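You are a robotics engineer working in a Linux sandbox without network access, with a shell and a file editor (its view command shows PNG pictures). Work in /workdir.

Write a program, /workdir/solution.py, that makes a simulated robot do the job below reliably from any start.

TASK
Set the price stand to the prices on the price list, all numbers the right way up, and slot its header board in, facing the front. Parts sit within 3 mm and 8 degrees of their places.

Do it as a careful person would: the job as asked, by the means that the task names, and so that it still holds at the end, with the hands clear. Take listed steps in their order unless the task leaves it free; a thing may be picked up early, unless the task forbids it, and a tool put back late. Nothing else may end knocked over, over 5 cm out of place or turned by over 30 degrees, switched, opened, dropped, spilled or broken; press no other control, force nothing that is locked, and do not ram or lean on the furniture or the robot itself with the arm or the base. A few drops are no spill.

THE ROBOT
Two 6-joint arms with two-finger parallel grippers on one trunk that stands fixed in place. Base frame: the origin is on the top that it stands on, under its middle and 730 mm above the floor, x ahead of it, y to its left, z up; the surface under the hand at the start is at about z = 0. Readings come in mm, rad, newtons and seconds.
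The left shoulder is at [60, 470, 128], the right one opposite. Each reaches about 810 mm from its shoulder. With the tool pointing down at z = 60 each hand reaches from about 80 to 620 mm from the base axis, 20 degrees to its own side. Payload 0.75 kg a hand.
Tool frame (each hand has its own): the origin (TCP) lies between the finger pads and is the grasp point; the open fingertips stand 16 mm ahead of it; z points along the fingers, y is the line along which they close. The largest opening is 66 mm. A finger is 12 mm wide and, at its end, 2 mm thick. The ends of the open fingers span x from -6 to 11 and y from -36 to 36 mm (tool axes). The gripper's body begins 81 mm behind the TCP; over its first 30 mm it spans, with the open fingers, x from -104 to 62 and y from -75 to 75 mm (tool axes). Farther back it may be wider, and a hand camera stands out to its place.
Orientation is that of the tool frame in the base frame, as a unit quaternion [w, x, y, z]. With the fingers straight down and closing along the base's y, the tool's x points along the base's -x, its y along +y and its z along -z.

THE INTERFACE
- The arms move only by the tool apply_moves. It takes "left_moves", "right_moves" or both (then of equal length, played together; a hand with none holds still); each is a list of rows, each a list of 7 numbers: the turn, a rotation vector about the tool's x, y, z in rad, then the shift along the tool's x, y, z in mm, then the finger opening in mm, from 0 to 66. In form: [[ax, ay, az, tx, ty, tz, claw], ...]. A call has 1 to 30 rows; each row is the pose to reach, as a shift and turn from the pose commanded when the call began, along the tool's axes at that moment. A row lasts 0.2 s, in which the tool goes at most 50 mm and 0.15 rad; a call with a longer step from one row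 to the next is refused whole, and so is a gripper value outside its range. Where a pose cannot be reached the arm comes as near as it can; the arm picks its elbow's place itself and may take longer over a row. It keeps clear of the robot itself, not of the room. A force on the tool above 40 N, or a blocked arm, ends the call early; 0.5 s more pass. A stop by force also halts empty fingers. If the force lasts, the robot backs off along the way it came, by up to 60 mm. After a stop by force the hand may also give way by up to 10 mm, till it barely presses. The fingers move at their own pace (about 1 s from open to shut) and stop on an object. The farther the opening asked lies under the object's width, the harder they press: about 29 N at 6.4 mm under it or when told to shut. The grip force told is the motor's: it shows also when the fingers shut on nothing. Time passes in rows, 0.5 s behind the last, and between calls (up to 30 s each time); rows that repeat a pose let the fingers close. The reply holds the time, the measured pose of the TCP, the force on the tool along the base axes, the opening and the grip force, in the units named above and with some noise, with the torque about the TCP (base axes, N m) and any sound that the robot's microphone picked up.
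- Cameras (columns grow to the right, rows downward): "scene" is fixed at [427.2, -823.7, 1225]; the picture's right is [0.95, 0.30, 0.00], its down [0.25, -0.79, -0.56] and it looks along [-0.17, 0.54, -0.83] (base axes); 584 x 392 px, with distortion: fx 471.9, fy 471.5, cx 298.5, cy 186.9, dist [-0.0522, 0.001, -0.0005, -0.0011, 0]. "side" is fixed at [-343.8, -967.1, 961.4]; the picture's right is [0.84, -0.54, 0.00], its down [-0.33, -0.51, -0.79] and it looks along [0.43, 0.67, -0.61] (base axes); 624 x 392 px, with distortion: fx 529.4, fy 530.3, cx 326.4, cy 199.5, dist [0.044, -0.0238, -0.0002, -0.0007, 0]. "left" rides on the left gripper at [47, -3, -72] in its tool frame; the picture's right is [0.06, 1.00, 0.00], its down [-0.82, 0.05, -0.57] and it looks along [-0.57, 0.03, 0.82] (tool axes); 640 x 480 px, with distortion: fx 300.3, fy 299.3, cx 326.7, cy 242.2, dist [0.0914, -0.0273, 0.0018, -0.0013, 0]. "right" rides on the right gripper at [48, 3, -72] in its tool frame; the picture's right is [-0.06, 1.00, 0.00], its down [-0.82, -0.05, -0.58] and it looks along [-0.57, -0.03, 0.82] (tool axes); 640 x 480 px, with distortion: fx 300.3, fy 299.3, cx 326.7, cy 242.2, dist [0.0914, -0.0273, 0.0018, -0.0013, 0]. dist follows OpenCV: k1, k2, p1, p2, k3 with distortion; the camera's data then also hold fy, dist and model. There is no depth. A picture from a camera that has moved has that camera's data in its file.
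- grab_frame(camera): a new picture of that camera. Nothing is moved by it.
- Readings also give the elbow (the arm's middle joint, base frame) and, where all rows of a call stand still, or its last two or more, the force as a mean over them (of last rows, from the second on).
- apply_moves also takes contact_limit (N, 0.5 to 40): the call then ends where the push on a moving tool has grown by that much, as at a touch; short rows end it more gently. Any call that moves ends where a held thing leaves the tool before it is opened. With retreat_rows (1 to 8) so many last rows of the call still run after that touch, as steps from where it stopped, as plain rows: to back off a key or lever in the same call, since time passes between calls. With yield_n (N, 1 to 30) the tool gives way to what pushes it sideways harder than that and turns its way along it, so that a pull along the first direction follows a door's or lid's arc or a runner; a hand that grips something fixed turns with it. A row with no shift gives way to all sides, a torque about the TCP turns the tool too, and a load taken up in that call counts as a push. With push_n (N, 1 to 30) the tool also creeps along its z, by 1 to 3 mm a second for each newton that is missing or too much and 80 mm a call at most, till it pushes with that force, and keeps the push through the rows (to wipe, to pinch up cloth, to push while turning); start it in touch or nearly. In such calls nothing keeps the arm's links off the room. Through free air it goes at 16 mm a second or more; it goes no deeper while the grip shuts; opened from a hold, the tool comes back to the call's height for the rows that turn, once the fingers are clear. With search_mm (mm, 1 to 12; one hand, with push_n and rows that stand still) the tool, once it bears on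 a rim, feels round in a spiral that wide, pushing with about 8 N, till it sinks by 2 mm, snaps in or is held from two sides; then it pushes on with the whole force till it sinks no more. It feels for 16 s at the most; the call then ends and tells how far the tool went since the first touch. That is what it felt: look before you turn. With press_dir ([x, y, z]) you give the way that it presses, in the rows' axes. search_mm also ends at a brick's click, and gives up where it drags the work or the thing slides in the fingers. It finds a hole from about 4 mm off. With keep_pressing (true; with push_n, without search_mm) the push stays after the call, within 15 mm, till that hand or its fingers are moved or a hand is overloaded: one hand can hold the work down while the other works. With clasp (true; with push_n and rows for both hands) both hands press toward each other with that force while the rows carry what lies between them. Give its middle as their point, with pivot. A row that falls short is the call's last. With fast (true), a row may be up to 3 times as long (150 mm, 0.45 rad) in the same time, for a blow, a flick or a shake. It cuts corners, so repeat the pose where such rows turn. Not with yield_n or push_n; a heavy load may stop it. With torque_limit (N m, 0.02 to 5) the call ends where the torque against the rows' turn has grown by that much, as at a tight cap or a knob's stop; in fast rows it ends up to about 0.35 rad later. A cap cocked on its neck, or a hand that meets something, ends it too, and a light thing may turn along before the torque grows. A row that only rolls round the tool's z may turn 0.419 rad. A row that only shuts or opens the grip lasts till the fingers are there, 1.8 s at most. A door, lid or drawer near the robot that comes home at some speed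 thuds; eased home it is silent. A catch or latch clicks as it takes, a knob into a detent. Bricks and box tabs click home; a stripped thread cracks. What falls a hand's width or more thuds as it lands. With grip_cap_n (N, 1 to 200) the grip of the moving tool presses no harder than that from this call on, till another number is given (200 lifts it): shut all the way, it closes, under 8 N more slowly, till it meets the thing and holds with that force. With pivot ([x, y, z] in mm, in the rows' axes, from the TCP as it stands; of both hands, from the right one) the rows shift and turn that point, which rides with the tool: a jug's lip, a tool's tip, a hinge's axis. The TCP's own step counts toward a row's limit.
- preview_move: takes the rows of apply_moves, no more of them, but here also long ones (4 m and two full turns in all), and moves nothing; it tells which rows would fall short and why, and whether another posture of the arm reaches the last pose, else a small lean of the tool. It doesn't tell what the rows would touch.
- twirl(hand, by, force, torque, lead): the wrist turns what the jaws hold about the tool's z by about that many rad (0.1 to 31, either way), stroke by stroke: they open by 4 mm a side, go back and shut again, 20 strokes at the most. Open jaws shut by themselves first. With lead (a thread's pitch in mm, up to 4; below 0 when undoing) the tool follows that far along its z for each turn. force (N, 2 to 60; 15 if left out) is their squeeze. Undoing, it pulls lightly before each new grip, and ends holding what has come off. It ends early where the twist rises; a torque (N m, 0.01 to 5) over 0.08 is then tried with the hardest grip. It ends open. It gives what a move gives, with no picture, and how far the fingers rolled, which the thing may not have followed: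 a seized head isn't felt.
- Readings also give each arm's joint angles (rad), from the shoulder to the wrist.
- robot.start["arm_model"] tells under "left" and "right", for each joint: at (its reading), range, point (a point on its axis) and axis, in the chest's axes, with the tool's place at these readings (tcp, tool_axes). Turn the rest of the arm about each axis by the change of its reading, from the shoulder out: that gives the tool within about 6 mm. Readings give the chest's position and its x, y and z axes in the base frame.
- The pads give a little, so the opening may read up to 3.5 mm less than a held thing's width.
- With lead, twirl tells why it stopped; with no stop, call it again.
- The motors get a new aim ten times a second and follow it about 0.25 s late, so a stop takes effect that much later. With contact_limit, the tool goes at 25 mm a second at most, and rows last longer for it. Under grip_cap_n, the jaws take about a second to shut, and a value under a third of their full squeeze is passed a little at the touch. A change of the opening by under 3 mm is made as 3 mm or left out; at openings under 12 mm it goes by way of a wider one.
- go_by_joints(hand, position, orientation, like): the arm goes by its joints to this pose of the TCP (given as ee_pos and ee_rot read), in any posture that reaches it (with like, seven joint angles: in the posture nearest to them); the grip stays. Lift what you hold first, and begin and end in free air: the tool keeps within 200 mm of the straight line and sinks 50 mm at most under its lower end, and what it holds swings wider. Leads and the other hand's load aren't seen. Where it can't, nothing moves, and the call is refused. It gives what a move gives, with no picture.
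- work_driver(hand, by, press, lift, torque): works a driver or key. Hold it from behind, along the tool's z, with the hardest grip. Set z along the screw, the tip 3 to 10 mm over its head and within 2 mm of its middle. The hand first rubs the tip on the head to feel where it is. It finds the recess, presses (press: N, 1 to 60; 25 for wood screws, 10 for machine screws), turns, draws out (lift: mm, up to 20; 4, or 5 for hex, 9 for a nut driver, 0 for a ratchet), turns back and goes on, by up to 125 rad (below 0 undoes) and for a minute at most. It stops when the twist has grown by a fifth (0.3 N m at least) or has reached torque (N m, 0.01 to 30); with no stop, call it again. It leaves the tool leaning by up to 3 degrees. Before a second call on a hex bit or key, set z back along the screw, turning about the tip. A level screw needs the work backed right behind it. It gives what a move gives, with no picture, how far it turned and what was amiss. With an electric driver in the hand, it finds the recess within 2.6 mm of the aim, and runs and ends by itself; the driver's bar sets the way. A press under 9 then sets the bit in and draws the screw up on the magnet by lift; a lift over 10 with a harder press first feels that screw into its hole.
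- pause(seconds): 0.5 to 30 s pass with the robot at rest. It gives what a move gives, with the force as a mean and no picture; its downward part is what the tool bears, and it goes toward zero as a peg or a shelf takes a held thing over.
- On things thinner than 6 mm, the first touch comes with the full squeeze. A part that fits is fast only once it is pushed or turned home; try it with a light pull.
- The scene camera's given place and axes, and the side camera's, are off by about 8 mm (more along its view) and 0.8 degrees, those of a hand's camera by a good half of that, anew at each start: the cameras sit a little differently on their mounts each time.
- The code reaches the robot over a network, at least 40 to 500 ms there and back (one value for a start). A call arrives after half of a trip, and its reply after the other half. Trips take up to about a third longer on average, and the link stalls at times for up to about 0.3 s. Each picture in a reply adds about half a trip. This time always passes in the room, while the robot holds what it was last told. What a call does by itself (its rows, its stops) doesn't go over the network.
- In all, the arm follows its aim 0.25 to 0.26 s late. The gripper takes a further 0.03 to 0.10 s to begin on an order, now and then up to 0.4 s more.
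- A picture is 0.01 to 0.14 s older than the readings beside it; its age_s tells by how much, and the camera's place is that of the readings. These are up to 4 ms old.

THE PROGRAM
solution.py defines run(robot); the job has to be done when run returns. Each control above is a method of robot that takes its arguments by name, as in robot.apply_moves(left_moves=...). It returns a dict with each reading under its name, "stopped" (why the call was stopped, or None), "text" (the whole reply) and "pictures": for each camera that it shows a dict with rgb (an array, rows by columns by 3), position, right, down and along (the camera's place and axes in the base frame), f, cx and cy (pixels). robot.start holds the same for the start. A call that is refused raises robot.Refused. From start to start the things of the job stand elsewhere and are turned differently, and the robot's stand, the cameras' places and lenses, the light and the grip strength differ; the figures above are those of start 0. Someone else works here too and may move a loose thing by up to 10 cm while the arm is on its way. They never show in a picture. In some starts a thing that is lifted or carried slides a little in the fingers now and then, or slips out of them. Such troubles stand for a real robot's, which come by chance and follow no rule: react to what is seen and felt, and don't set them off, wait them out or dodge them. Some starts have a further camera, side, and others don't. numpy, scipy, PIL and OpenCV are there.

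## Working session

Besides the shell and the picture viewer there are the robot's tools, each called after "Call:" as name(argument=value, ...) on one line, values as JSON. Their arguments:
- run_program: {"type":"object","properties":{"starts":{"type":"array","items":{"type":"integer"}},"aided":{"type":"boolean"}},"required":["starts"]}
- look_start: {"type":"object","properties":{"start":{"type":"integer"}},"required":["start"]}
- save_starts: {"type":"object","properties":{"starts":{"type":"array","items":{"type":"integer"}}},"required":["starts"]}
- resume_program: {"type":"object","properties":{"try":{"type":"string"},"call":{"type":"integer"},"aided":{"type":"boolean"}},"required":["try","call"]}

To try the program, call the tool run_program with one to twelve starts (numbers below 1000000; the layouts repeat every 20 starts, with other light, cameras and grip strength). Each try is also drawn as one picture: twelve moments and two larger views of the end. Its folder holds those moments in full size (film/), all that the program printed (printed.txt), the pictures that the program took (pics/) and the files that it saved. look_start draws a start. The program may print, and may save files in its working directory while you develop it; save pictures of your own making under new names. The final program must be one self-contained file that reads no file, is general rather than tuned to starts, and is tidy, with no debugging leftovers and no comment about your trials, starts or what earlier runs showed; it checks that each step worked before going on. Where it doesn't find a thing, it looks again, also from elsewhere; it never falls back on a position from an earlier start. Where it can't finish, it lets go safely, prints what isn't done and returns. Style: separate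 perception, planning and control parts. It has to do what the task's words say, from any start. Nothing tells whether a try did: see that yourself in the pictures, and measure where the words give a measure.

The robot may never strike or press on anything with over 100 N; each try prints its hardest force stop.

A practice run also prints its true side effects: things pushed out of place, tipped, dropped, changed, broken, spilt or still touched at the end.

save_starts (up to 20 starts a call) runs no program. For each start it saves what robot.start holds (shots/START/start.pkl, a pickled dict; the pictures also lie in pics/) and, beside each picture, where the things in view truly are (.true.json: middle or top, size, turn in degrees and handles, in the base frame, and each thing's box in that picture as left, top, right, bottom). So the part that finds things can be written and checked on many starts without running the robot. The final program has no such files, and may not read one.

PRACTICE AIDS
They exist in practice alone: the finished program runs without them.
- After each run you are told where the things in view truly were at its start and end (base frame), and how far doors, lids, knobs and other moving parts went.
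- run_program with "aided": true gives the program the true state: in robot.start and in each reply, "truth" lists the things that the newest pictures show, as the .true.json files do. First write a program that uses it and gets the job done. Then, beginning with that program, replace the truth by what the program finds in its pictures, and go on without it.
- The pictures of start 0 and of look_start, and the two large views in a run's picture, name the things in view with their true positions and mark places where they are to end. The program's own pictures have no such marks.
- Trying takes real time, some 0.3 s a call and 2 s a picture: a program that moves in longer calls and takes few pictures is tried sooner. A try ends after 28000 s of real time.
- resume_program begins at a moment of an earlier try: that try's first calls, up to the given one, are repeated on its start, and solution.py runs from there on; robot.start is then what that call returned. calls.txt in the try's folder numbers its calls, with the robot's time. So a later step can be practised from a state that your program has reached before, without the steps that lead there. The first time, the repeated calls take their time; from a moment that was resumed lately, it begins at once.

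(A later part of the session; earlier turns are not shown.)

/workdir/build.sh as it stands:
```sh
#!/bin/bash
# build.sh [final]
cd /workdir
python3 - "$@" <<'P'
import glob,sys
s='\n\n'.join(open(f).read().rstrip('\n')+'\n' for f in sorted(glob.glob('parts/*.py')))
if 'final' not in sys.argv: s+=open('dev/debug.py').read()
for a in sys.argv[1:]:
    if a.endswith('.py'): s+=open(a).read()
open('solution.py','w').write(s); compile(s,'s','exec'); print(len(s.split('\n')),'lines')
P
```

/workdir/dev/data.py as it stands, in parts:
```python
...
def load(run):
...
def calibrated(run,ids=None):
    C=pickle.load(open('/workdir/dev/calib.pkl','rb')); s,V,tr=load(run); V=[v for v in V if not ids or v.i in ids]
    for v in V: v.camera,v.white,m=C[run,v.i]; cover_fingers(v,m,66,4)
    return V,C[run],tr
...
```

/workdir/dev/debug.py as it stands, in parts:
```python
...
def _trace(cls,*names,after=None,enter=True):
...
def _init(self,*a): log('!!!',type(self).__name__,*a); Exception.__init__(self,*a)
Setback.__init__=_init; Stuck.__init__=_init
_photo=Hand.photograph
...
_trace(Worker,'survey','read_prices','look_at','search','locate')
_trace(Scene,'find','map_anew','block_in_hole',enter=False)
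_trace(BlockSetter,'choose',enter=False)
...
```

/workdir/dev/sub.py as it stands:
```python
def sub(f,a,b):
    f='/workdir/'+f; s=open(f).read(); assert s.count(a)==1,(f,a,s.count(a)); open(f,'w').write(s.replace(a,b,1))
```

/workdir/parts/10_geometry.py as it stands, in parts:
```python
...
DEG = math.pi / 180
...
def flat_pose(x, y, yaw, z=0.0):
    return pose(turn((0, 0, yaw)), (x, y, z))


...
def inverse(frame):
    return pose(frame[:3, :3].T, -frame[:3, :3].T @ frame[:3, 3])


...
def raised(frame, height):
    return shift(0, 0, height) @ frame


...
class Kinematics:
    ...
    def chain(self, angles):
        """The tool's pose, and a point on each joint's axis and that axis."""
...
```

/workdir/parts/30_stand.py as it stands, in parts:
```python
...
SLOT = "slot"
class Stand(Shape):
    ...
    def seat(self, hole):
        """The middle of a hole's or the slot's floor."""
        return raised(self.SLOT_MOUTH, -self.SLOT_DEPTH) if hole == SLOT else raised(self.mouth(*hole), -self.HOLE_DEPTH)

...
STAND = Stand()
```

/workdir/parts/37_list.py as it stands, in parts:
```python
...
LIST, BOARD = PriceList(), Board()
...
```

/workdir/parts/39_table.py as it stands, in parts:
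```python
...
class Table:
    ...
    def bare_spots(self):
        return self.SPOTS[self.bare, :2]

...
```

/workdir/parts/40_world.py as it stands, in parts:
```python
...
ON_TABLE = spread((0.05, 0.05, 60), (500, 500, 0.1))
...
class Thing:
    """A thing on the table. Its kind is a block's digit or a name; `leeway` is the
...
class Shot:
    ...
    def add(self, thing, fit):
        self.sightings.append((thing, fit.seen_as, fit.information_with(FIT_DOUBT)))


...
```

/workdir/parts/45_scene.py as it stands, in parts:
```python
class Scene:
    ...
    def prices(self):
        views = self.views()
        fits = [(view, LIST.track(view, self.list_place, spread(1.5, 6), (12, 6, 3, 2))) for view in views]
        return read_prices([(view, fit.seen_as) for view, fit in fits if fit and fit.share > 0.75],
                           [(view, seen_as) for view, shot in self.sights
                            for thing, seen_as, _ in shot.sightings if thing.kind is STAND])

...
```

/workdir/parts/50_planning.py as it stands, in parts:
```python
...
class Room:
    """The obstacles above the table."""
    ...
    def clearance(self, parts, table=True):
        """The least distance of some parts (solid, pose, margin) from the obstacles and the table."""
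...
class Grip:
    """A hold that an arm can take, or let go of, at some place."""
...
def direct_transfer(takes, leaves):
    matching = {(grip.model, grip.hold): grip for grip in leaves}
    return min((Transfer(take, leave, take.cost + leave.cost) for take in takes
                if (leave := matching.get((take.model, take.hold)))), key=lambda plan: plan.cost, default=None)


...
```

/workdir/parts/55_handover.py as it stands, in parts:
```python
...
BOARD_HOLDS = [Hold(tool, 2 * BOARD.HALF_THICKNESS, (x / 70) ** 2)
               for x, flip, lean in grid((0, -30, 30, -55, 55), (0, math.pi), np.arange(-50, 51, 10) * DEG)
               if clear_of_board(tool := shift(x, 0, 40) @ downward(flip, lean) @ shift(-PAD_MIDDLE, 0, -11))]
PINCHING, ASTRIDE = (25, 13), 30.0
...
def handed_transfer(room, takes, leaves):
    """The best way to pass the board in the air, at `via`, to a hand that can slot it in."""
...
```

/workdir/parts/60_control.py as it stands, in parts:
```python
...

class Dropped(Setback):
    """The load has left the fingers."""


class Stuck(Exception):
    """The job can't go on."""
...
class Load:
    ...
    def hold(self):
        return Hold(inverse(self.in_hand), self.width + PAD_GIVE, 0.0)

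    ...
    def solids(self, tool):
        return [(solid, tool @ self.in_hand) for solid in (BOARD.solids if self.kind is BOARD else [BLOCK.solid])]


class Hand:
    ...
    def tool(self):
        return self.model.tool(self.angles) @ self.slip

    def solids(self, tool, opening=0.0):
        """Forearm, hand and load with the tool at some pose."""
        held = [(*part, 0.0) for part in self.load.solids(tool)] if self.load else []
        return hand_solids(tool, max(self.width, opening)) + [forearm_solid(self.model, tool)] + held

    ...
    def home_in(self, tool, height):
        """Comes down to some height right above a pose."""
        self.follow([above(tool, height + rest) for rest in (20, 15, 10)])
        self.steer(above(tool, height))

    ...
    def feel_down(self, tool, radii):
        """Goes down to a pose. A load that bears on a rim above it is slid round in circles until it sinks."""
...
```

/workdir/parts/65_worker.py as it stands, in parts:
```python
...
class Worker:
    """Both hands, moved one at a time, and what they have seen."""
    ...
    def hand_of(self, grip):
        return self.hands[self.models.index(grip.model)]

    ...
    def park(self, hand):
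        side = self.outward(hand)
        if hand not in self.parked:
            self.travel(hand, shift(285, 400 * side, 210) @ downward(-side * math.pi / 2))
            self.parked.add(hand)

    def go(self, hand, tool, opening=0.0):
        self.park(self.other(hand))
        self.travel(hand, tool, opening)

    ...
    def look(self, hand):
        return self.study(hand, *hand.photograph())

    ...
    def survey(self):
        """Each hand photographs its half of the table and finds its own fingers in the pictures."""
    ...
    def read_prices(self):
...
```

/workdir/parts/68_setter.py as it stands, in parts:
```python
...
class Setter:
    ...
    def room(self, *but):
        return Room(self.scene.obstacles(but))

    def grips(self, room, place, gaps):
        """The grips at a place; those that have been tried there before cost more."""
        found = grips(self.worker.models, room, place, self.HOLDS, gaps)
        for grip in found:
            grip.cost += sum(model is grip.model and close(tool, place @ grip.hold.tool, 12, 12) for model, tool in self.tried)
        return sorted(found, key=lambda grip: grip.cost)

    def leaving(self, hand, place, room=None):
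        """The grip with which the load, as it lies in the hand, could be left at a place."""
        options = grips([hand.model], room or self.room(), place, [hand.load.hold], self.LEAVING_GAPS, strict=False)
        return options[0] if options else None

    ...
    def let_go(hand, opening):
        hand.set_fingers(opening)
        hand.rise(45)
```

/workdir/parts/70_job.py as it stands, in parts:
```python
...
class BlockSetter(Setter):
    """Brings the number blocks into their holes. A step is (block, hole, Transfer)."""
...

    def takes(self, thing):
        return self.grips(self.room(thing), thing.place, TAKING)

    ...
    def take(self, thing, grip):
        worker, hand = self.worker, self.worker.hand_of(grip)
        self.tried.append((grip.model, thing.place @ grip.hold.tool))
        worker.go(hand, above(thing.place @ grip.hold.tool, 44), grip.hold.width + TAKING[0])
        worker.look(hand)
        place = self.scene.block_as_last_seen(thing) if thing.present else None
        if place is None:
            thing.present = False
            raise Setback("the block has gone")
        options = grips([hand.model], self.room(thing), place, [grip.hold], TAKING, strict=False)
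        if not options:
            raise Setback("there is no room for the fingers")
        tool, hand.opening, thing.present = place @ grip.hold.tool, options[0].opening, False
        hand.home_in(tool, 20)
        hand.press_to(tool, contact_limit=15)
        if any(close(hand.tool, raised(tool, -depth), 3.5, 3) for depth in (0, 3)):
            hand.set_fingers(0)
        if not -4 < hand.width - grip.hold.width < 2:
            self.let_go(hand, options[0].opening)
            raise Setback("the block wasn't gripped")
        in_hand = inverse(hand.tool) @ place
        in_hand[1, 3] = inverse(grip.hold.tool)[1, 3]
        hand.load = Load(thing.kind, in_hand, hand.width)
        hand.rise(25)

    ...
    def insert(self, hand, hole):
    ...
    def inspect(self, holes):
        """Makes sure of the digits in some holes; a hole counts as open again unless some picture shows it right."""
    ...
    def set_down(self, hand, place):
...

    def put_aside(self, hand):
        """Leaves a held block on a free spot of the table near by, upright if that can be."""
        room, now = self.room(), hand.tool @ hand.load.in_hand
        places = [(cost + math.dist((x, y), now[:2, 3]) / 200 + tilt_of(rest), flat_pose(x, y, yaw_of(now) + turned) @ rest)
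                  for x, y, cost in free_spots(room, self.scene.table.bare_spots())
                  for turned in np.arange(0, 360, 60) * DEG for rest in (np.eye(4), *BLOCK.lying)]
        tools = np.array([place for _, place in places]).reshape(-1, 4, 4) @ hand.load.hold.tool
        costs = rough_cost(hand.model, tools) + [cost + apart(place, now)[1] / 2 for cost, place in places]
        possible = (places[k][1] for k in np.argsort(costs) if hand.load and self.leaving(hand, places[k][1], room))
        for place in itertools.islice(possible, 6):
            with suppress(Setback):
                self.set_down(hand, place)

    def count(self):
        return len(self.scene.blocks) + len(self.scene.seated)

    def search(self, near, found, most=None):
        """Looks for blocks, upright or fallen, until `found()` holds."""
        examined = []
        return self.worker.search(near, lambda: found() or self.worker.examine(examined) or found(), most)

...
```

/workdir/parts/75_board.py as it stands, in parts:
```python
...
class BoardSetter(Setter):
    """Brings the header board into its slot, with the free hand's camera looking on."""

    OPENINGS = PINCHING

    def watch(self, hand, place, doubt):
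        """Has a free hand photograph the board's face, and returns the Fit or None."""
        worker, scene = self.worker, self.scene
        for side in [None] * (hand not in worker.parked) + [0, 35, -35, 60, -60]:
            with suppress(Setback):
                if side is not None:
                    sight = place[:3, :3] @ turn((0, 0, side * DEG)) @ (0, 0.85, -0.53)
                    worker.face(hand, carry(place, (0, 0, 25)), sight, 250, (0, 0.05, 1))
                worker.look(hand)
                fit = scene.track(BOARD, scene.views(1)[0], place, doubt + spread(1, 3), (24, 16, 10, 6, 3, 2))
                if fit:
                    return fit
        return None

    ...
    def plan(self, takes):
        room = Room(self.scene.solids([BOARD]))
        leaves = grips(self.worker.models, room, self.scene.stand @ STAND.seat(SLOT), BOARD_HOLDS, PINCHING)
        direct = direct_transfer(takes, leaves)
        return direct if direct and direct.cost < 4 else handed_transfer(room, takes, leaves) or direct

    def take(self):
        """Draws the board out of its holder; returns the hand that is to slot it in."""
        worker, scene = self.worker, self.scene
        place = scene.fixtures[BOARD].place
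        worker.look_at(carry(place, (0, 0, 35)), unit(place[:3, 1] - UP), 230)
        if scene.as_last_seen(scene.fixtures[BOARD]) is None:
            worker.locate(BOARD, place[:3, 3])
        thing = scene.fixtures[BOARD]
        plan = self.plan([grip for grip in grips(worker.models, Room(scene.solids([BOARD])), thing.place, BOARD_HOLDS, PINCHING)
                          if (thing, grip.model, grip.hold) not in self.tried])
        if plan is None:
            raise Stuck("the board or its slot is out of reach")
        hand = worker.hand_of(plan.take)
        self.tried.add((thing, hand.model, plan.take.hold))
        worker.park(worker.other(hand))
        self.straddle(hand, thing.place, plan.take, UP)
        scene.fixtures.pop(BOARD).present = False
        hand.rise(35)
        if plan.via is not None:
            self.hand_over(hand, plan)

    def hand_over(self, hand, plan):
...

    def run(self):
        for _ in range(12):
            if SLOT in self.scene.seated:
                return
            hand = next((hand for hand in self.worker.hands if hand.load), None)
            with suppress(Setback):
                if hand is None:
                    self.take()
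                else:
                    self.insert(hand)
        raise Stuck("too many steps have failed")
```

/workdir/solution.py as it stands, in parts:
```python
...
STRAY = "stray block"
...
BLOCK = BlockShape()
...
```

```bash
cd /workdir && cat parts/65_worker.py parts/37_list.py; cat dev/sm.sh dev/lg.sh dev/rv.py dev/lib.py dev/sub.py
```

```text
# ======================================================================
# Control: both arms, going places and looking
# ======================================================================

class Worker:
    """Both hands, moved one at a time, and what they have seen."""

    LOOKOUTS = grid((120, 290, 450), (-380, -190, 0, 190, 380), [15])

    def __init__(self, robot):
        self.hands = [Hand(robot, "right"), Hand(robot, "left")]
        self.models = [hand.model for hand in self.hands]
        self.scene = Scene(self.models)
        self.parked = set()

    def hand_of(self, grip):
        return self.hands[self.models.index(grip.model)]

    def other(self, hand):
        return self.hands[1 - self.hands.index(hand)]

    def room_for(self, hand):
        other = self.other(hand)
        return Room(self.scene.obstacles() + [part[:2] for part in other.solids(other.tool)])

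    @staticmethod
    def outward(hand):
        return math.copysign(1, hand.kinematics.shoulder[1])

    def travel(self, hand, tool, opening=0.0):
        """Goes to a pose in free air along a clear path."""
        opening = 0.0 if hand.load else opening
        path = plan_path(hand.model, self.room_for(hand), hand.tool, tool, lambda at: hand.solids(at, opening))
        if path is None:
            raise Setback("there is no clear way")
        self.parked.discard(hand)
        hand.opening, hand.slip = opening or hand.opening, np.eye(4)
        if not hand.follow(path):
            raise Setback("the arm was stopped")
        hand.restate_aim()

    def park(self, hand):
        side = self.outward(hand)
        if hand not in self.parked:
            self.travel(hand, shift(285, 400 * side, 210) @ downward(-side * math.pi / 2))
            self.parked.add(hand)

    def go(self, hand, tool, opening=0.0):
        self.park(self.other(hand))
        self.travel(hand, tool, opening)

    def study(self, hand, view, shot):
        other = self.other(hand)
        view.white = hand.white
        view.robot = [part[:2] for part in other.solids(other.tool)] + (hand.load.solids(shot.tool) if hand.load else [])
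        cover_fingers(view, hand.model.mount, hand.width, 4)
        seen = self.scene.take_in(view, shot)
        hand.slip = twist(shot.slip)
        return seen

    def look(self, hand):
        return self.study(hand, *hand.photograph())

    def face(self, hand, *wanted):
        """Brings a free hand's camera to a viewpoint while the other hand stays where it is."""
        tool = viewpoint(hand.model, self.room_for(hand), hand.tool, *wanted)
        if tool is None:
            raise Setback("there is no such viewpoint")
        self.travel(hand, tool, OPEN)

    def look_at(self, target, sight=-UP, distance=250, spot=(0, -0.42, 1)):
        """Takes a picture of a point with the nearer hand that can."""
        room = Room(self.scene.obstacles())
        for hand in sorted(self.hands, key=lambda hand: math.dist(hand.kinematics.shoulder, target)
                           + 80 * (hand in self.parked)):
            tool = viewpoint(hand.model, room, hand.tool, target, sight, distance, spot)
            if tool is not None:
                with suppress(Setback):
                    self.go(hand, tool, OPEN)
                    self.look(hand)
                    return True
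        return False

    def search(self, near, found, most=None):
        """Looks at a point, then at the whole table bit by bit and again from closer, until `found()` holds."""
        targets = [near] + sorted(self.LOOKOUTS, key=lambda lookout: math.dist(lookout, near))
        looks = [(target, -UP, distance) for distance in (250, 180) for target in targets]
        return any(self.look_at(*look) and found() for look in looks[:most])

    def examine(self, examined):
        """Looks from three sides at each new suspect in the latest picture, and maps those that are blocks."""
        for point in self.scene.suspects():
            if all(math.dist(point, other) > 20 for other in examined):
                examined.append(point)
                count = sum(self.look_at(point, turn((0, 0, angle * DEG)) @ (0.55, 0, -0.83), 170) for angle in (0, 120, 240))
                self.scene.map_stray(point, max(count, 2))

    def locate(self, shape, near):
        """Finds a large thing that isn't where it was expected."""
        scene = self.scene
        if not self.search(near, lambda: scene.as_last_seen(scene.fixtures.get(shape)) is not None or scene.find(shape, 1)):
            raise Stuck(f"the {shape.NAME} isn't to be seen")

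    def survey(self):
        """Each hand photographs its half of the table and finds its own fingers in the pictures."""
        for hand in self.hands:
            hand.restate_aim()
        for hand in self.hands:
            side, sights = self.outward(hand), []
            tools = [shift(285, y * side, z) @ downward(-side * math.pi / 2)
                     for y, z in ((400, 210), (290, 210), (180, 210), (80, 230))]
            tools += [shift(270, y * side, 240) @ downward(-0.15 * side, -0.2) for y in (60, 270)]
            for tool in tools:
                with suppress(Setback):
                    self.go(hand, tool, OPEN)
                    sights.append(hand.photograph())
            views = [view for view, _ in sights]
            fingers = views and locate_fingers(views, hand.told_mount, hand.width)
            if not fingers:
                raise Stuck(f"the {hand.side} camera doesn't show its fingers")
            hand.model.mount = inverse(fingers.seen_as)
            for view in views:
                cover_fingers(view, hand.model.mount, hand.width, 4)
            hand.white = colour_cast(views)
            for sight in sights:
                self.study(hand, *sight)
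        for shape in (STAND, LIST, BOARD):
            if not self.scene.find(shape):
                self.locate(shape, self.LOOKOUTS.mean(0))

    def read_prices(self):
        scene = self.scene
        sheet = scene.list_place @ LIST.SHEET
        targets = [(carry(sheet, (x, 140, 0)), -sheet[:3, 2], 330, (0, 0.15, 1)) for x in (-30, -100, 70)]
        targets += [(carry(scene.stand, (-71, y, 30)), -UP, 220) for y in (-40, 10)]
        while not (prices := scene.prices()):
            if not targets:
                raise Stuck("the prices can't be read")
            self.look_at(*targets.pop(0))
        return prices
# ======================================================================
# Perception: the price list and the header board
# ======================================================================

def flattened(sights, frame, size, step):
    """The ink on a rectangle that lies round the origin of `frame`, from 0 to 1 and upright,
    taken from the sight (view, seen_as) that shows all of it best; None if none does."""
    xs, ys = (np.arange(-length / 2, length / 2, step) for length in size)
    points = grid(xs, -ys, [0]).reshape(len(xs), len(ys), 3).swapaxes(0, 1)
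    options = [(view, view.project(carry(seen_as @ frame, points))) for view, seen_as in sights]
    options = [(view, pixels) for view, pixels in options if view.shows(pixels).all()]
    if not options:
        return None
    view, pixels = max(options, key=lambda option: np.linalg.svd(
        [np.diff(option[1], axis=axis).mean((0, 1)) for axis in (0, 1)], compute_uv=False)[1])
    shade = sample(view.smooth, pixels)[..., 1]
    return np.clip(1 - shade / np.percentile(shade, 85), 0, 1)


def signature(ink, size):
    """An inked figure cut out and scaled to a standard size, and its width over its height."""
    x, y, width, height = cv2.boundingRect((ink > 0.5 * ink.max()).astype(np.uint8))
    figure = cv2.resize(ink[y:y + height, x:x + width], size, interpolation=cv2.INTER_AREA)
    return standardised(cv2.GaussianBlur(figure, (0, 0), 0.8).ravel()), width / height


def likeness(one, other):
    return one[0] @ other[0] - 0.5 * abs(math.log(one[1] / other[1]))


class PriceList(Shape):
    """The leaning card. Its frame lies on the table under its lower edge, y to the back;
    on its SHEET, y runs up the card."""

    NAME = "price list"
    HALF_WIDTH, LENGTH, LEAN = 210.5, 301.0, 30 * DEG
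    SHEET = pose(turn((math.pi / 2 - LEAN, 0, 0))) @ shift(0, 4, 0)
    FACE = np.array([-0.87, 0, 0.5])
    LINES, RULE = (211.5, 168.0, 124.5, 81.0), 241.8
    DIGIT_COLUMNS, NAME_MIDDLE, NAME_SIZE = (105.5, 82.5, 59.5, 36.5), -97.0, (172.0, 40.0)

    def __init__(self):
        across, up, face = self.SHEET[:3, :3].T
        corners = carry(self.SHEET, [(x * self.HALF_WIDTH, y, 0) for y in (0, self.LENGTH) for x in (-1, 1)])
        strokes = [(-180, self.RULE, 180, self.RULE, 40)] + [(x, y - 10, x, y + 2, 3) for y in self.LINES
                                                             for x in (160.8, 171.2)]
        self.edges = Edges(rectangle(corners[0], corners[1] - corners[0], corners[2] - corners[0], 12, 1, RED)
                           + [(*carry(self.SHEET, [(x0, y0, 0), (x1, y1, 0)]), count, STROKE, np.zeros(3), -GREEN, [face])
                              for x0, y0, x1, y1, count in strokes])
        prices = grid(self.DIGIT_COLUMNS[:3], self.LINES, [0])
        words = np.vstack([grid([-165, -145, -125, 140, 163], self.LINES, [0]), grid([-160, -100, -20], [268], [0])])
        self.probes = carry(self.SHEET, np.vstack([prices, words])).round()
        self.probe_weights = np.repeat([2.0, -1.0], [len(prices), len(words)])
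        self.solid = Solid(*([low, high, high * (1, 1.5, 0)] for low, high in zip(corners[:2], corners[2:])))
        self.solids = [self.solid]
        self.digits = []
        for loops in DIGIT_OUTLINES:
            canvas = np.zeros((240, 240), np.float32)
            cv2.fillPoly(canvas, [np.round(loop * (10, -10.8) + 120).astype(np.int32) for loop in loops], 1)
            self.digits.append(signature(canvas, (14, 20)))

    def evidence(self, view):
        """Red print on white counts for, black print against."""
        ground = cv2.morphologyEx(view.smooth, cv2.MORPH_CLOSE, np.ones((21, 21))) / view.white
        white = (ground[..., 1] > 60) & (ground[..., 2] > 0.85 * ground[..., 0])
        ink = (view.smooth[..., 1] < 0.65 * ground[..., 1]) & white
        return cv2.GaussianBlur(ink * np.where(view.redness > 0.15, 1, -1).astype(np.float32), (0, 0), 4)

    def proves(self, fit):
        rule = self.edges.kind == STROKE
        return fit.share > 0.6 and len(fit.agreeing) >= 50 and rule[fit.agreeing].sum() >= 20

    def name(self, sights, line):
        ink = flattened(sights, self.SHEET @ shift(self.NAME_MIDDLE, line), self.NAME_SIZE, 1.0)
        return None if ink is None or ink.max() < 0.3 else signature(ink, (60, 14))

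    def price(self, sights, line):
        """A line's digits from the units up; None unless all are clear."""
        digits = []
        for column in self.DIGIT_COLUMNS:
            ink = flattened(sights, self.SHEET @ shift(column, line), (23, 40), 0.5)
            if ink is None:
                return None
            if (ink > 0.3).mean() < 0.08:
                break
            figure = signature(ink, (14, 20))
            scores = np.array([likeness(figure, digit) for digit in self.digits])
            if scores.max() < max(0.7, np.sort(scores)[-2] + 0.04):
                return None
            digits.append(int(scores.argmax()))
        return digits or None


def read_prices(list_sights, stand_sights):
    """The digit for each hole (row, column), by matching the stand's labels to the list's
    names; None unless everything could be read."""
    names = [LIST.name(list_sights, line) for line in LIST.LINES]
    prices = [LIST.price(list_sights, line) for line in LIST.LINES]
    labels = [flattened(stand_sights, STAND.label(row), np.subtract(STAND.LABEL, 4), 0.4) for row in range(STAND.ROWS)]
    if any(item is None for item in names + prices + labels):
        return None
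    scores = np.array([[likeness(signature(label, (60, 14)), name) for name in names] for label in labels])
    rows, lines = linear_sum_assignment(-scores)
    if scores[rows, lines].min() < 0.45:
        return None
    return {(int(row), column): digit for row, line in zip(rows, lines) for column, digit in enumerate(prices[line])}


class Board(Shape):
    """The header board. Its frame lies in the foot of its tab, y to the back."""

    NAME = "header board"
    HALF_LENGTH, HALF_THICKNESS, HEIGHT, TAB_HALF_LENGTH, TAB_HEIGHT = 80.0, 2.5, 62.0, 60.0, 12.0
    REST_HEIGHT = 8.0

    def __init__(self):
        length, thickness = self.HALF_LENGTH, self.HALF_THICKNESS
        self.solid = Solid.box((-length, -thickness, self.TAB_HEIGHT), (length, thickness, self.HEIGHT))
        self.tab = Solid.box((-self.TAB_HALF_LENGTH, -thickness, 0), (self.TAB_HALF_LENGTH, thickness, self.TAB_HEIGHT))
        self.solids = [self.solid, self.tab]
        self.holder = Solid.box((-75, -25, -self.REST_HEIGHT), (75, 25, 10))
        sheet = rectangle((2.2 - length, -thickness - 0.2, self.TAB_HEIGHT + 2.2), (155.6, 0, 0), (0, 0, 45.6), 4, 1, GREEN)
        self.edges = Edges(sheet + [(a, b, max(2, round(math.dist(a, b) / 6)), OUTLINE, one + other, GREEN, [one, other])
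                                    for a, b, one, other in self.solid.ridges() if max(a[2], b[2]) > self.TAB_HEIGHT])
        face, foot = grid(np.linspace(-72, 72, 9), [-3], [18, 37, 56]), grid(np.linspace(-70, 70, 9), [-16], [10])
        self.probes, self.probe_weights = np.vstack([face, foot]), np.repeat([1.0, -2.0], [len(face), len(foot)])

    def evidence(self, view):
        return view.creaminess - view.woodness

    def proves(self, fit):
        sides = np.bincount(self.edges.group[fit.agreeing], minlength=4)[:4]
        sheet = (self.edges.kind[fit.visible] == PRINTED).sum()
        return sides.sum() > 0.8 * sheet and sides[:2].min() >= 12 and sides[2:].max() >= 6


class BoardTop(Shape):
    """The board's upper edge: all of it that a camera sees whose fingers straddle it."""

    def __init__(self):
        self.solids = BOARD.solids
        corner = np.array([-BOARD.HALF_LENGTH, -BOARD.HALF_THICKNESS, BOARD.HEIGHT])
        self.edges = Edges(rectangle(corner, corner * (-2, 0, 0), corner * (0, -2, 0), 2.5, -1, WOOD_SHADE))

    def proves(self, fit):
        return fit.share > 0.6 and np.bincount(self.edges.group[fit.agreeing], minlength=2)[:2].min() >= 10


LIST, BOARD = PriceList(), Board()
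BOARD_TOP = BoardTop()
#!/bin/bash
for d in /workdir/runs/$1*; do echo "== $(basename $d) takes $(grep -c '> take' $d/log.txt) relays $(grep -c '> set_down' $d/log.txt) steers $(grep -c " steer" $d/log.txt) looks $(grep -c '> look_at' $d/log.txt) $(grep END $d/log.txt)"; grep -E '!!!|STOPPED|REMARK|Traceback|Error' $d/log.txt | cut -c1-${2:-170} | uniq -c -f2 | head -14; grep map_anew $d/log.txt | tail -n +3 | cut -c1-90; done
#!/bin/bash
# lg.sh RUN from to [grep]
awk -v a=$2 -v b=$3 '$1>=a && $1<=b' /workdir/runs/$1/log.txt | sed 's/slip \[.*//' | awk '/PIC/{p=$3" "$4" "$5; next} {$2=p; p=""; print}' | uniq | grep -E "${4:-.}" | cut -c1-${5:-140}
from lib import *
def rundir(r): return glob.glob(f'/workdir/runs/{r}')[0]
def solid_of(c): return next((s for s in BOARD.solids+[BLOCK.solid] if s.corners.shape==c.shape and np.allclose(s.corners,c)),None) or Solid(c[:len(c)//2],c[len(c)//2:])
def views(run,ids=None):
    D=pickle.load(open(rundir(run)+'/views.pkl','rb')); out=[]
    for i,d in enumerate(D['views']):
        if ids is not None and i not in ids and i-len(D['views']) not in ids: continue
        p=dict(d['pic']); p['rgb']=cv2.imdecode(p['rgb'],1)[...,::-1]; v=View(p); v.i=i; v.d=d; v.camera=d['camera']; v.white=d['white']; v.robot=[(solid_of(c),p) for c,p in d.get('robot',[])]; cover_fingers(v,d['mount'],d['width'],4); out.append(v)
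    return out
def bgr(v): return np.ascontiguousarray(v.rgb.astype(np.uint8)[...,::-1])
def draw(v,edges,fit,scale=2,im=None):
    if im is None: im=cv2.resize(bgr(v),None,fx=scale,fy=scale,interpolation=cv2.INTER_CUBIC)
    px=(v.project(carry(fit.seen_as,edges.points))+.5)*scale-.5
    for k in fit.visible: cv2.circle(im,tuple((px[k]*16).round().astype(int).tolist()),20,(0,255,0) if k in fit.agreeing else (0,0,255),-1,cv2.LINE_AA,4)
    return im
def scene_at(run,i):
    D=pickle.load(open(rundir(run)+'/views.pkl','rb')); M={}
    for d in D['views']:
        if d['side'] not in M: M[d['side']]=m=ArmModel(Kinematics(D['start']['arm_model'][d['side']],128),d['mount']); m.set_errors(d['errors'])
    S=Scene([M['right'],M['left']]); d=D['views'][i]
    for k,p in d['things']:
        if k==STAND.NAME: S.map_anew(STAND,p)
        elif k==BOARD.NAME: S.map_anew(BOARD,p)
        else: S.world.things.append(Thing(int(k) if k.isdigit() else None,p,ON_TABLE))
    S.seated=d['seated']; S.list_place=d['list_place']; S.holder_place=d['holder']; return S,M,d
if __name__=='__main__':
    V=views(sys.argv[1],[int(a) for a in sys.argv[4:]] or None)
    cv2.imwrite('/workdir/v/a.png',mont([bgr(v) for v in V],int(sys.argv[2]),float(sys.argv[3]),[v.i for v in V]))
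import glob,pickle,sys,os,json,time
os.environ['OPENBLAS_NUM_THREADS']='1'
for _f in sorted(glob.glob('/workdir/parts/*.py')): exec(compile(open(_f).read(),_f,'exec'))
from mont import mont
np.set_printoptions(suppress=True,linewidth=200,precision=3)
def sub(f,a,b):
    f='/workdir/'+f; s=open(f).read(); assert s.count(a)==1,(f,a,s.count(a)); open(f,'w').write(s.replace(a,b,1))
```

```bash
cd /workdir && cat > /tmp/e1.py <<'E'
import sys; sys.path.insert(0,'/workdir/dev')
from sub import sub
sub('parts/60_control.py','class Dropped(Setback):','class Dropped(Exception):')
sub('parts/70_job.py','''                    worker.look(hand)
                    self.inspect([hole])
                    return
''','''                    worker.look(hand)
                    return
''')
sub('parts/70_job.py','''        possible = (places[k][1] for k in np.argsort(costs) if hand.load and self.leaving(hand, places[k][1], room))
        for place in itertools.islice(possible, 6):
            with suppress(Setback):
                self.set_down(hand, place)
''','''        possible = (places[k][1] for k in np.argsort(costs) if self.leaving(hand, places[k][1], room))
        for place in itertools.islice(possible, 6):
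            with suppress(Setback):
                self.set_down(hand, place)
                return
        raise Stuck("there is nowhere to leave a block")
''')
sub('parts/70_job.py','''        with suppress(Setback):
            self.take(thing, plan.take)
            if plan.via is None:
                self.insert(hand, hole)
            else:
                self.set_down(hand, plan.via)
        if hand.load:
            self.put_aside(hand)
        if hand.load:
            raise Stuck("there is nowhere to leave a block")
        if self.count() < count:
            self.search(hand.let_go_at * (1, 1, 0) + BLOCK.MIDDLE, lambda: self.count() >= count, 5)
''','''        with suppress(Dropped):
            with suppress(Setback):
                self.take(thing, plan.take)
                if plan.via is None:
                    self.insert(hand, hole)
                else:
                    self.set_down(hand, plan.via)
            if hand.load:
                self.put_aside(hand)
        near = hand.tool[:3, 3] * (1, 1, 0) + BLOCK.MIDDLE
        if hole in self.scene.seated:
            self.inspect([hole])
        if self.count() < count:
            self.search(near, lambda: self.count() >= count, 5)
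''')
sub('parts/75_board.py','    OPENINGS = PINCHING\n','    HOLDS, LEAVING_GAPS = BOARD_HOLDS, PINCHING\n')
sub('parts/75_board.py','''        room = Room(self.scene.solids([BOARD]))
        leaves = grips(self.worker.models, room, self.scene.stand @ STAND.seat(SLOT), BOARD_HOLDS, PINCHING)
        direct = direct_transfer(takes, leaves)
        return direct if direct and direct.cost < 4 else handed_transfer(room, takes, leaves) or direct
''','''        room = self.room(BOARD)
        leaves = self.grips(room, self.scene.stand @ STAND.seat(SLOT), PINCHING)
        direct = direct_transfer(takes, leaves)
        plan = direct if direct and direct.cost < 4 else handed_transfer(room, takes, leaves) or direct
        if plan is None:
            raise Stuck("the board or its slot is out of reach")
        return plan
''')
sub('parts/75_board.py','''        """Draws the board out of its holder; returns the hand that is to slot it in."""
''','''        """Draws the board out of its holder and gets it into a hand that can slot it in."""
''')
sub('parts/75_board.py','''        plan = self.plan([grip for grip in grips(worker.models, Room(scene.solids([BOARD])), thing.place, BOARD_HOLDS, PINCHING)
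                          if (thing, grip.model, grip.hold) not in self.tried])
        if plan is None:
            raise Stuck("the board or its slot is out of reach")
        hand = worker.hand_of(plan.take)
        self.tried.add((thing, hand.model, plan.take.hold))
''','''        plan = self.plan(self.grips(self.room(BOARD), thing.place, PINCHING))
        hand = worker.hand_of(plan.take)
        self.tried.append((hand.model, thing.place @ plan.take.hold.tool))
''')
sub('parts/75_board.py','''        worker, scene = self.worker, self.scene
        worker.go(hand, raised(scene.stand @ STAND.SLOT_MOUTH, 32) @ inverse(hand.load.in_hand))
''','''        worker, scene = self.worker, self.scene
        worker.go(hand, raised(scene.stand @ STAND.SLOT_MOUTH, 32) @ hand.load.hold.tool)
''')
sub('parts/75_board.py','''            with suppress(Setback):
                if hand is None:
                    self.take()
                else:
                    self.insert(hand)
''','''            with suppress(Setback, Dropped):
                if hand is None:
                    self.take()
                elif self.leaving(hand, self.scene.stand @ STAND.seat(SLOT)):
                    self.insert(hand)
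                else:
                    self.hand_over(hand, self.plan([Grip(hand.model, hand.load.hold, ASTRIDE, 0.0)]))
''')
sub('dev/rv.py',"Thing(int(k) if k.isdigit() else None,p,ON_TABLE)","Thing(int(k) if k.isdigit() else STRAY,p,ON_TABLE)")
sub('dev/debug.py',"Setback.__init__=_init; Stuck.__init__=_init","Setback.__init__=_init; Stuck.__init__=_init; Dropped.__init__=_init")
sub('dev/debug.py',"_trace(Scene,'find','map_anew','block_in_hole',enter=False)","_trace(Scene,'find','map_anew','block_in_hole','suspects','unseat',enter=False)\n_trace(Scene,'map_stray',enter=False,after=lambda s,*a:[s.world.things[-1]])")
open('/workdir/parts/90_run.py','w').write('''# ======================================================================
# The job as a whole
# ======================================================================

def run(robot):
    worker = Worker(robot)
    blocks, board = BlockSetter(worker), BoardSetter(worker)
    troubles = (Setback, Dropped, Stuck, robot.Refused)
    try:
        worker.survey()
        blocks.prices = worker.read_prices()
        blocks.run()
        board.run()
    except troubles as reason:
        for hand in worker.hands:
            with suppress(*troubles):
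                if hand.load:
                    (board if hand.load.kind is BOARD else blocks).put_aside(hand)
        print(f"Stopped because {reason}. Not done: {', '.join(blocks.undone() + board.undone())}.")
    for hand in worker.hands:
        with suppress(*troubles):
            worker.park(hand)
''')
sub('parts/70_job.py','''    def takes(self, thing):
''','''    def undone(self):
        return [f"the {self.prices[row, column]} in row {row + 1} from the front, place {column + 1} from the right"
                for row, column in self.open_holes] if self.prices else ["all prices"]

    def takes(self, thing):
''')
sub('parts/75_board.py','''    def watch(self, hand, place, doubt):
''','''    def undone(self):
        return [] if SLOT in self.scene.seated else [f"the {BOARD.NAME}"]

    def watch(self, hand, place, doubt):
''')
E
python3 /tmp/e1.py && cat dev/p_drop.py dev/t32.py dev/t35.py dev/lay.py dev/t22.py && python3 -m pyflakes --version
```

```text
def _run(robot):
    W=Worker(robot); W.survey(); prices=W.read_prices(); S=W.scene
    B=BlockSetter(W,{h:prices[h] for h in ((1,0),(1,2),(2,1),(0,1))}); B.run()
    rng=np.random.default_rng(int(robot.start['left_ee_pos'][0]*10)); rec=[]
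    for n in range(9):
        opts=[(g[0],t) for t in S.blocks if (g:=grips(W.models,Room(S.solids([t])),t.place,BLOCK_HOLDS,TAKING))]
        g,t=min(opts,key=lambda o:o[0].cost+rng.random()*.3); hand=W.hand_of(g)
        try:
            B.take(t,g)
            for _ in range(200):
                if n%2: x,y,_c=(lambda s:s[rng.integers(len(s))])([s for s in free_spots(Room(S.solids())) if abs(s[1])<230 and s[2]==0]); p=np.array([x,y,rng.uniform(30,70)])
                else: p=carry(S.stand@STAND.mouth(rng.integers(4),rng.integers(4)),(rng.normal(0,6),rng.normal(0,6),rng.uniform(25,45)))
                tool=shift(*p+30*UP)@downward(rng.uniform(-3,3),rng.uniform(-.5,.5))
                if strain(hand.model,tool)<.3 and W.room_for(hand).clearance(hand.solids(tool))>6 and all(math.dist(r[0][:2],p[:2])>50 for r in rec): break
            W.go(hand,tool); hand.set_fingers(OPEN); hand.rise(40)
            W.look_at(p*(1,1,0)+20*UP)
            names=dict(enumerate('zero one two three four five six seven eight nine'.split()))
            c=[x for x in _STATE['last']['truth'] if x['name']==f'number {names[t.kind]} block' and all(math.dist(x['centre'][:2],pl[:2,3])>8 for s,pl in S.solids() if s is BLOCK.solid) and all(math.dist(x['centre'],r[0])>4 for r in rec)]
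            if not c: log('none'); continue
            c=min(c,key=lambda x:math.dist(x['centre'],p)); k=len(_VIEWS)-1
            for a in (0,120,240): W.look_at(np.array(c['centre']),turn((0,0,a*DEG))@(.55,0,-.83),170)
            rec.append((c['centre'],c,list(range(k,len(_VIEWS))))); log('DROP',str(rec[-1]))
        except Setback: pass
    _pk.dump(rec,open('drops.pkl','wb'))
from rv import *
def drops():
    for run in sorted(glob.glob('/workdir/runs/017_*')):
        V=views(os.path.basename(run))
        for c,t,ids in pickle.load(open(run+'/drops.pkl','rb')): yield os.path.basename(run),np.array(c),t,[V[i] for i in ids]
if __name__=='__main__':
    out=[];l=[]
    for n,(run,c,t,V) in enumerate(drops()):
        for v in (V[1:]+V)[:3]:
            x,y=v.pixels(c); out.append(cv2.getRectSubPix(bgr(v),(120,120),(float(x),float(y)))); l.append(f"{n} {t['tilt']}")
    cv2.imwrite('/workdir/v/a.png',mont(out,12,1.25,l))
from rv import *
def table_of(run,upto=12):
    T=Table(); S,M,d=scene_at(run,upto)
    V=views(run,list(range(upto+1)))
    for v in V: T.take_in(v,S.solids())
    return T,S,V
if __name__=='__main__':
  out=[];l=[]
  for run in sorted(glob.glob('/workdir/runs/01[67]_*')):
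    run=os.path.basename(run); T,S,V=table_of(run)
    pts=grid(np.arange(600,40,-2),np.arange(560,-560,-2),[0])
    im=np.dstack([gather(V,[np.ascontiguousarray(v.rgb[...,k]) for v in V],pts,UP).reshape(280,560) for k in (2,1,0)]).astype(np.uint8)
    for s,b,c in zip(T.SPOTS,T.bare,T.cluttered):
        if b or c: cv2.circle(im,(int((560-s[1])/2),int((600-s[0])/2)),2 if b else 4,(0,255,0) if b else (0,0,255),-1)
    out.append(im); l.append(run[-3:])
  cv2.imwrite('/workdir/v/a.png',mont(out,3,1,l))
from lib import *
W='zero one two three four five six seven eight nine'.split()
def layout(n):
    s=pickle.load(open(f'/workdir/shots/{n}/start.pkl','rb')); T={}
    for f in glob.glob(f'/workdir/shots/{n}/pics/*.true.json'):
        j=json.load(open(f))
        for t in (j if isinstance(j,list) else next(v for v in j.values() if isinstance(v,list))): T[(t['name'],tuple(t.get('centre',t.get('top'))))]=t
    M=[]
    for side in('right','left'):
        K=Kinematics(s['arm_model'][side],s['chest position'][2]); w,x,y,z=s[side+'_ee_rot']
        M.append(ArmModel(K,inverse(pose(Rotation.from_quat([x,y,z,w]).as_matrix(),s[side+'_ee_pos']))@View(s['pictures'][side]).told))
    S=Scene(M)
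    for (name,c),t in T.items():
        if name=='price stand': S.map_anew(STAND,flat_pose(*c[:2],t['yaw']*DEG))
        elif name=='header board': S.map_anew(BOARD,flat_pose(*c[:2],t['yaw']*DEG))
        elif name.startswith('number'): S.world.things.append(Thing(W.index(name.split()[1]),flat_pose(*c[:2],t['yaw']*DEG),ON_TABLE))
    return S,M,s,T
if __name__=='__main__':
    L=pickle.load(open('lists.pkl','rb')); print(type(L),list(L)[:3] if hasattr(L,'keys') else len(L))
    for n in range(20):
        S,M,s,T=layout(n)
        if n==0: print(M[0].kinematics.limits,M[0].kinematics.upper,M[0].kinematics.fore,M[0].kinematics.hand,{k[0] for k in T})
        bad=[]
        for t in S.blocks:
            g=grips(M,Room(S.solids([t])),t.place,BLOCK_HOLDS,TAKING)
            if len(g)<12 or g[0].cost>1: bad.append((t.kind,t.place[:2,3].round().tolist(),len(g),g and round(float(g[0].cost),2)))
        print(n,len(S.blocks),S.stand[:2,3],round(yaw_of(S.stand)/DEG),BOARD in S.fixtures and (S.fixtures[BOARD].place[:2,3],round(yaw_of(S.fixtures[BOARD].place)/DEG)),bad)
from lay import *
def g(x): T=x.hold.tool; return f"{'L' if x.model.kinematics.shoulder[1]>0 else 'R'} x{carry(T,(PAD_MIDDLE,0,11))[0]:.0f} f{int(T[1,1]<0)} l{math.asin(-T[2,0])/DEG:.0f} c{x.cost:.2f}"
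for n in range(20):
    S,M,s,T=layout(n); t=time.time()
    room=Room(S.solids([BOARD]))
    takes=grips(M,room,S.fixtures[BOARD].place,BOARD_HOLDS,PINCHING); leaves=grips(M,room,S.stand@STAND.SLOT_SEAT,BOARD_HOLDS,PINCHING)
    d=direct_transfer(takes,leaves); t1=time.time()
    h=handed_transfer(room,takes,leaves)
    print(n,len(takes),len(leaves),d and (g(d.take),g(d.leave)),'|',h and (g(h.take),g(h.leave),round(h.cost,2),h.via[:3,3],(turn_vector(h.via[:3,:3])/DEG).round()),round(t1-t,1),round(time.time()-t1,1))
python3.13: No module named pyflakes
```

```bash
cd /workdir && cat > /tmp/e2.py <<'E'
import sys; sys.path.insert(0,'/workdir/dev')
from sub import sub
sub('parts/75_board.py','''    def run(self):
''','''    def put_aside(self, hand):
        """Lowers the board into its holder again, or else onto the bare table, and lets go."""
        room, spots = self.room(), self.scene.table.bare_spots()
        on_table = (flat_pose(x, y, yaw) for x, y in spots for yaw in np.arange(0, 360, 45) * DEG)
        for place in itertools.chain((self.scene.holder_place @ flat_pose(0, 0, yaw) for yaw in (0, math.pi)),
                                     (place for place in on_table
                                      if room.clearance([(BOARD.solid, place, 0.0)], table=False) > 20)):
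            if grip := self.leaving(hand, place, room):
                tool = place @ hand.load.hold.tool
                self.worker.go(hand, raised(tool, 45))
                hand.home_in(tool, 14)
                hand.feel_down(tool, (2.5, 4))
                self.let_go(hand, grip.opening)
                return

    def run(self):
''')
E
python3 /tmp/e2.py && ./build.sh
```

```text
2720 lines
```

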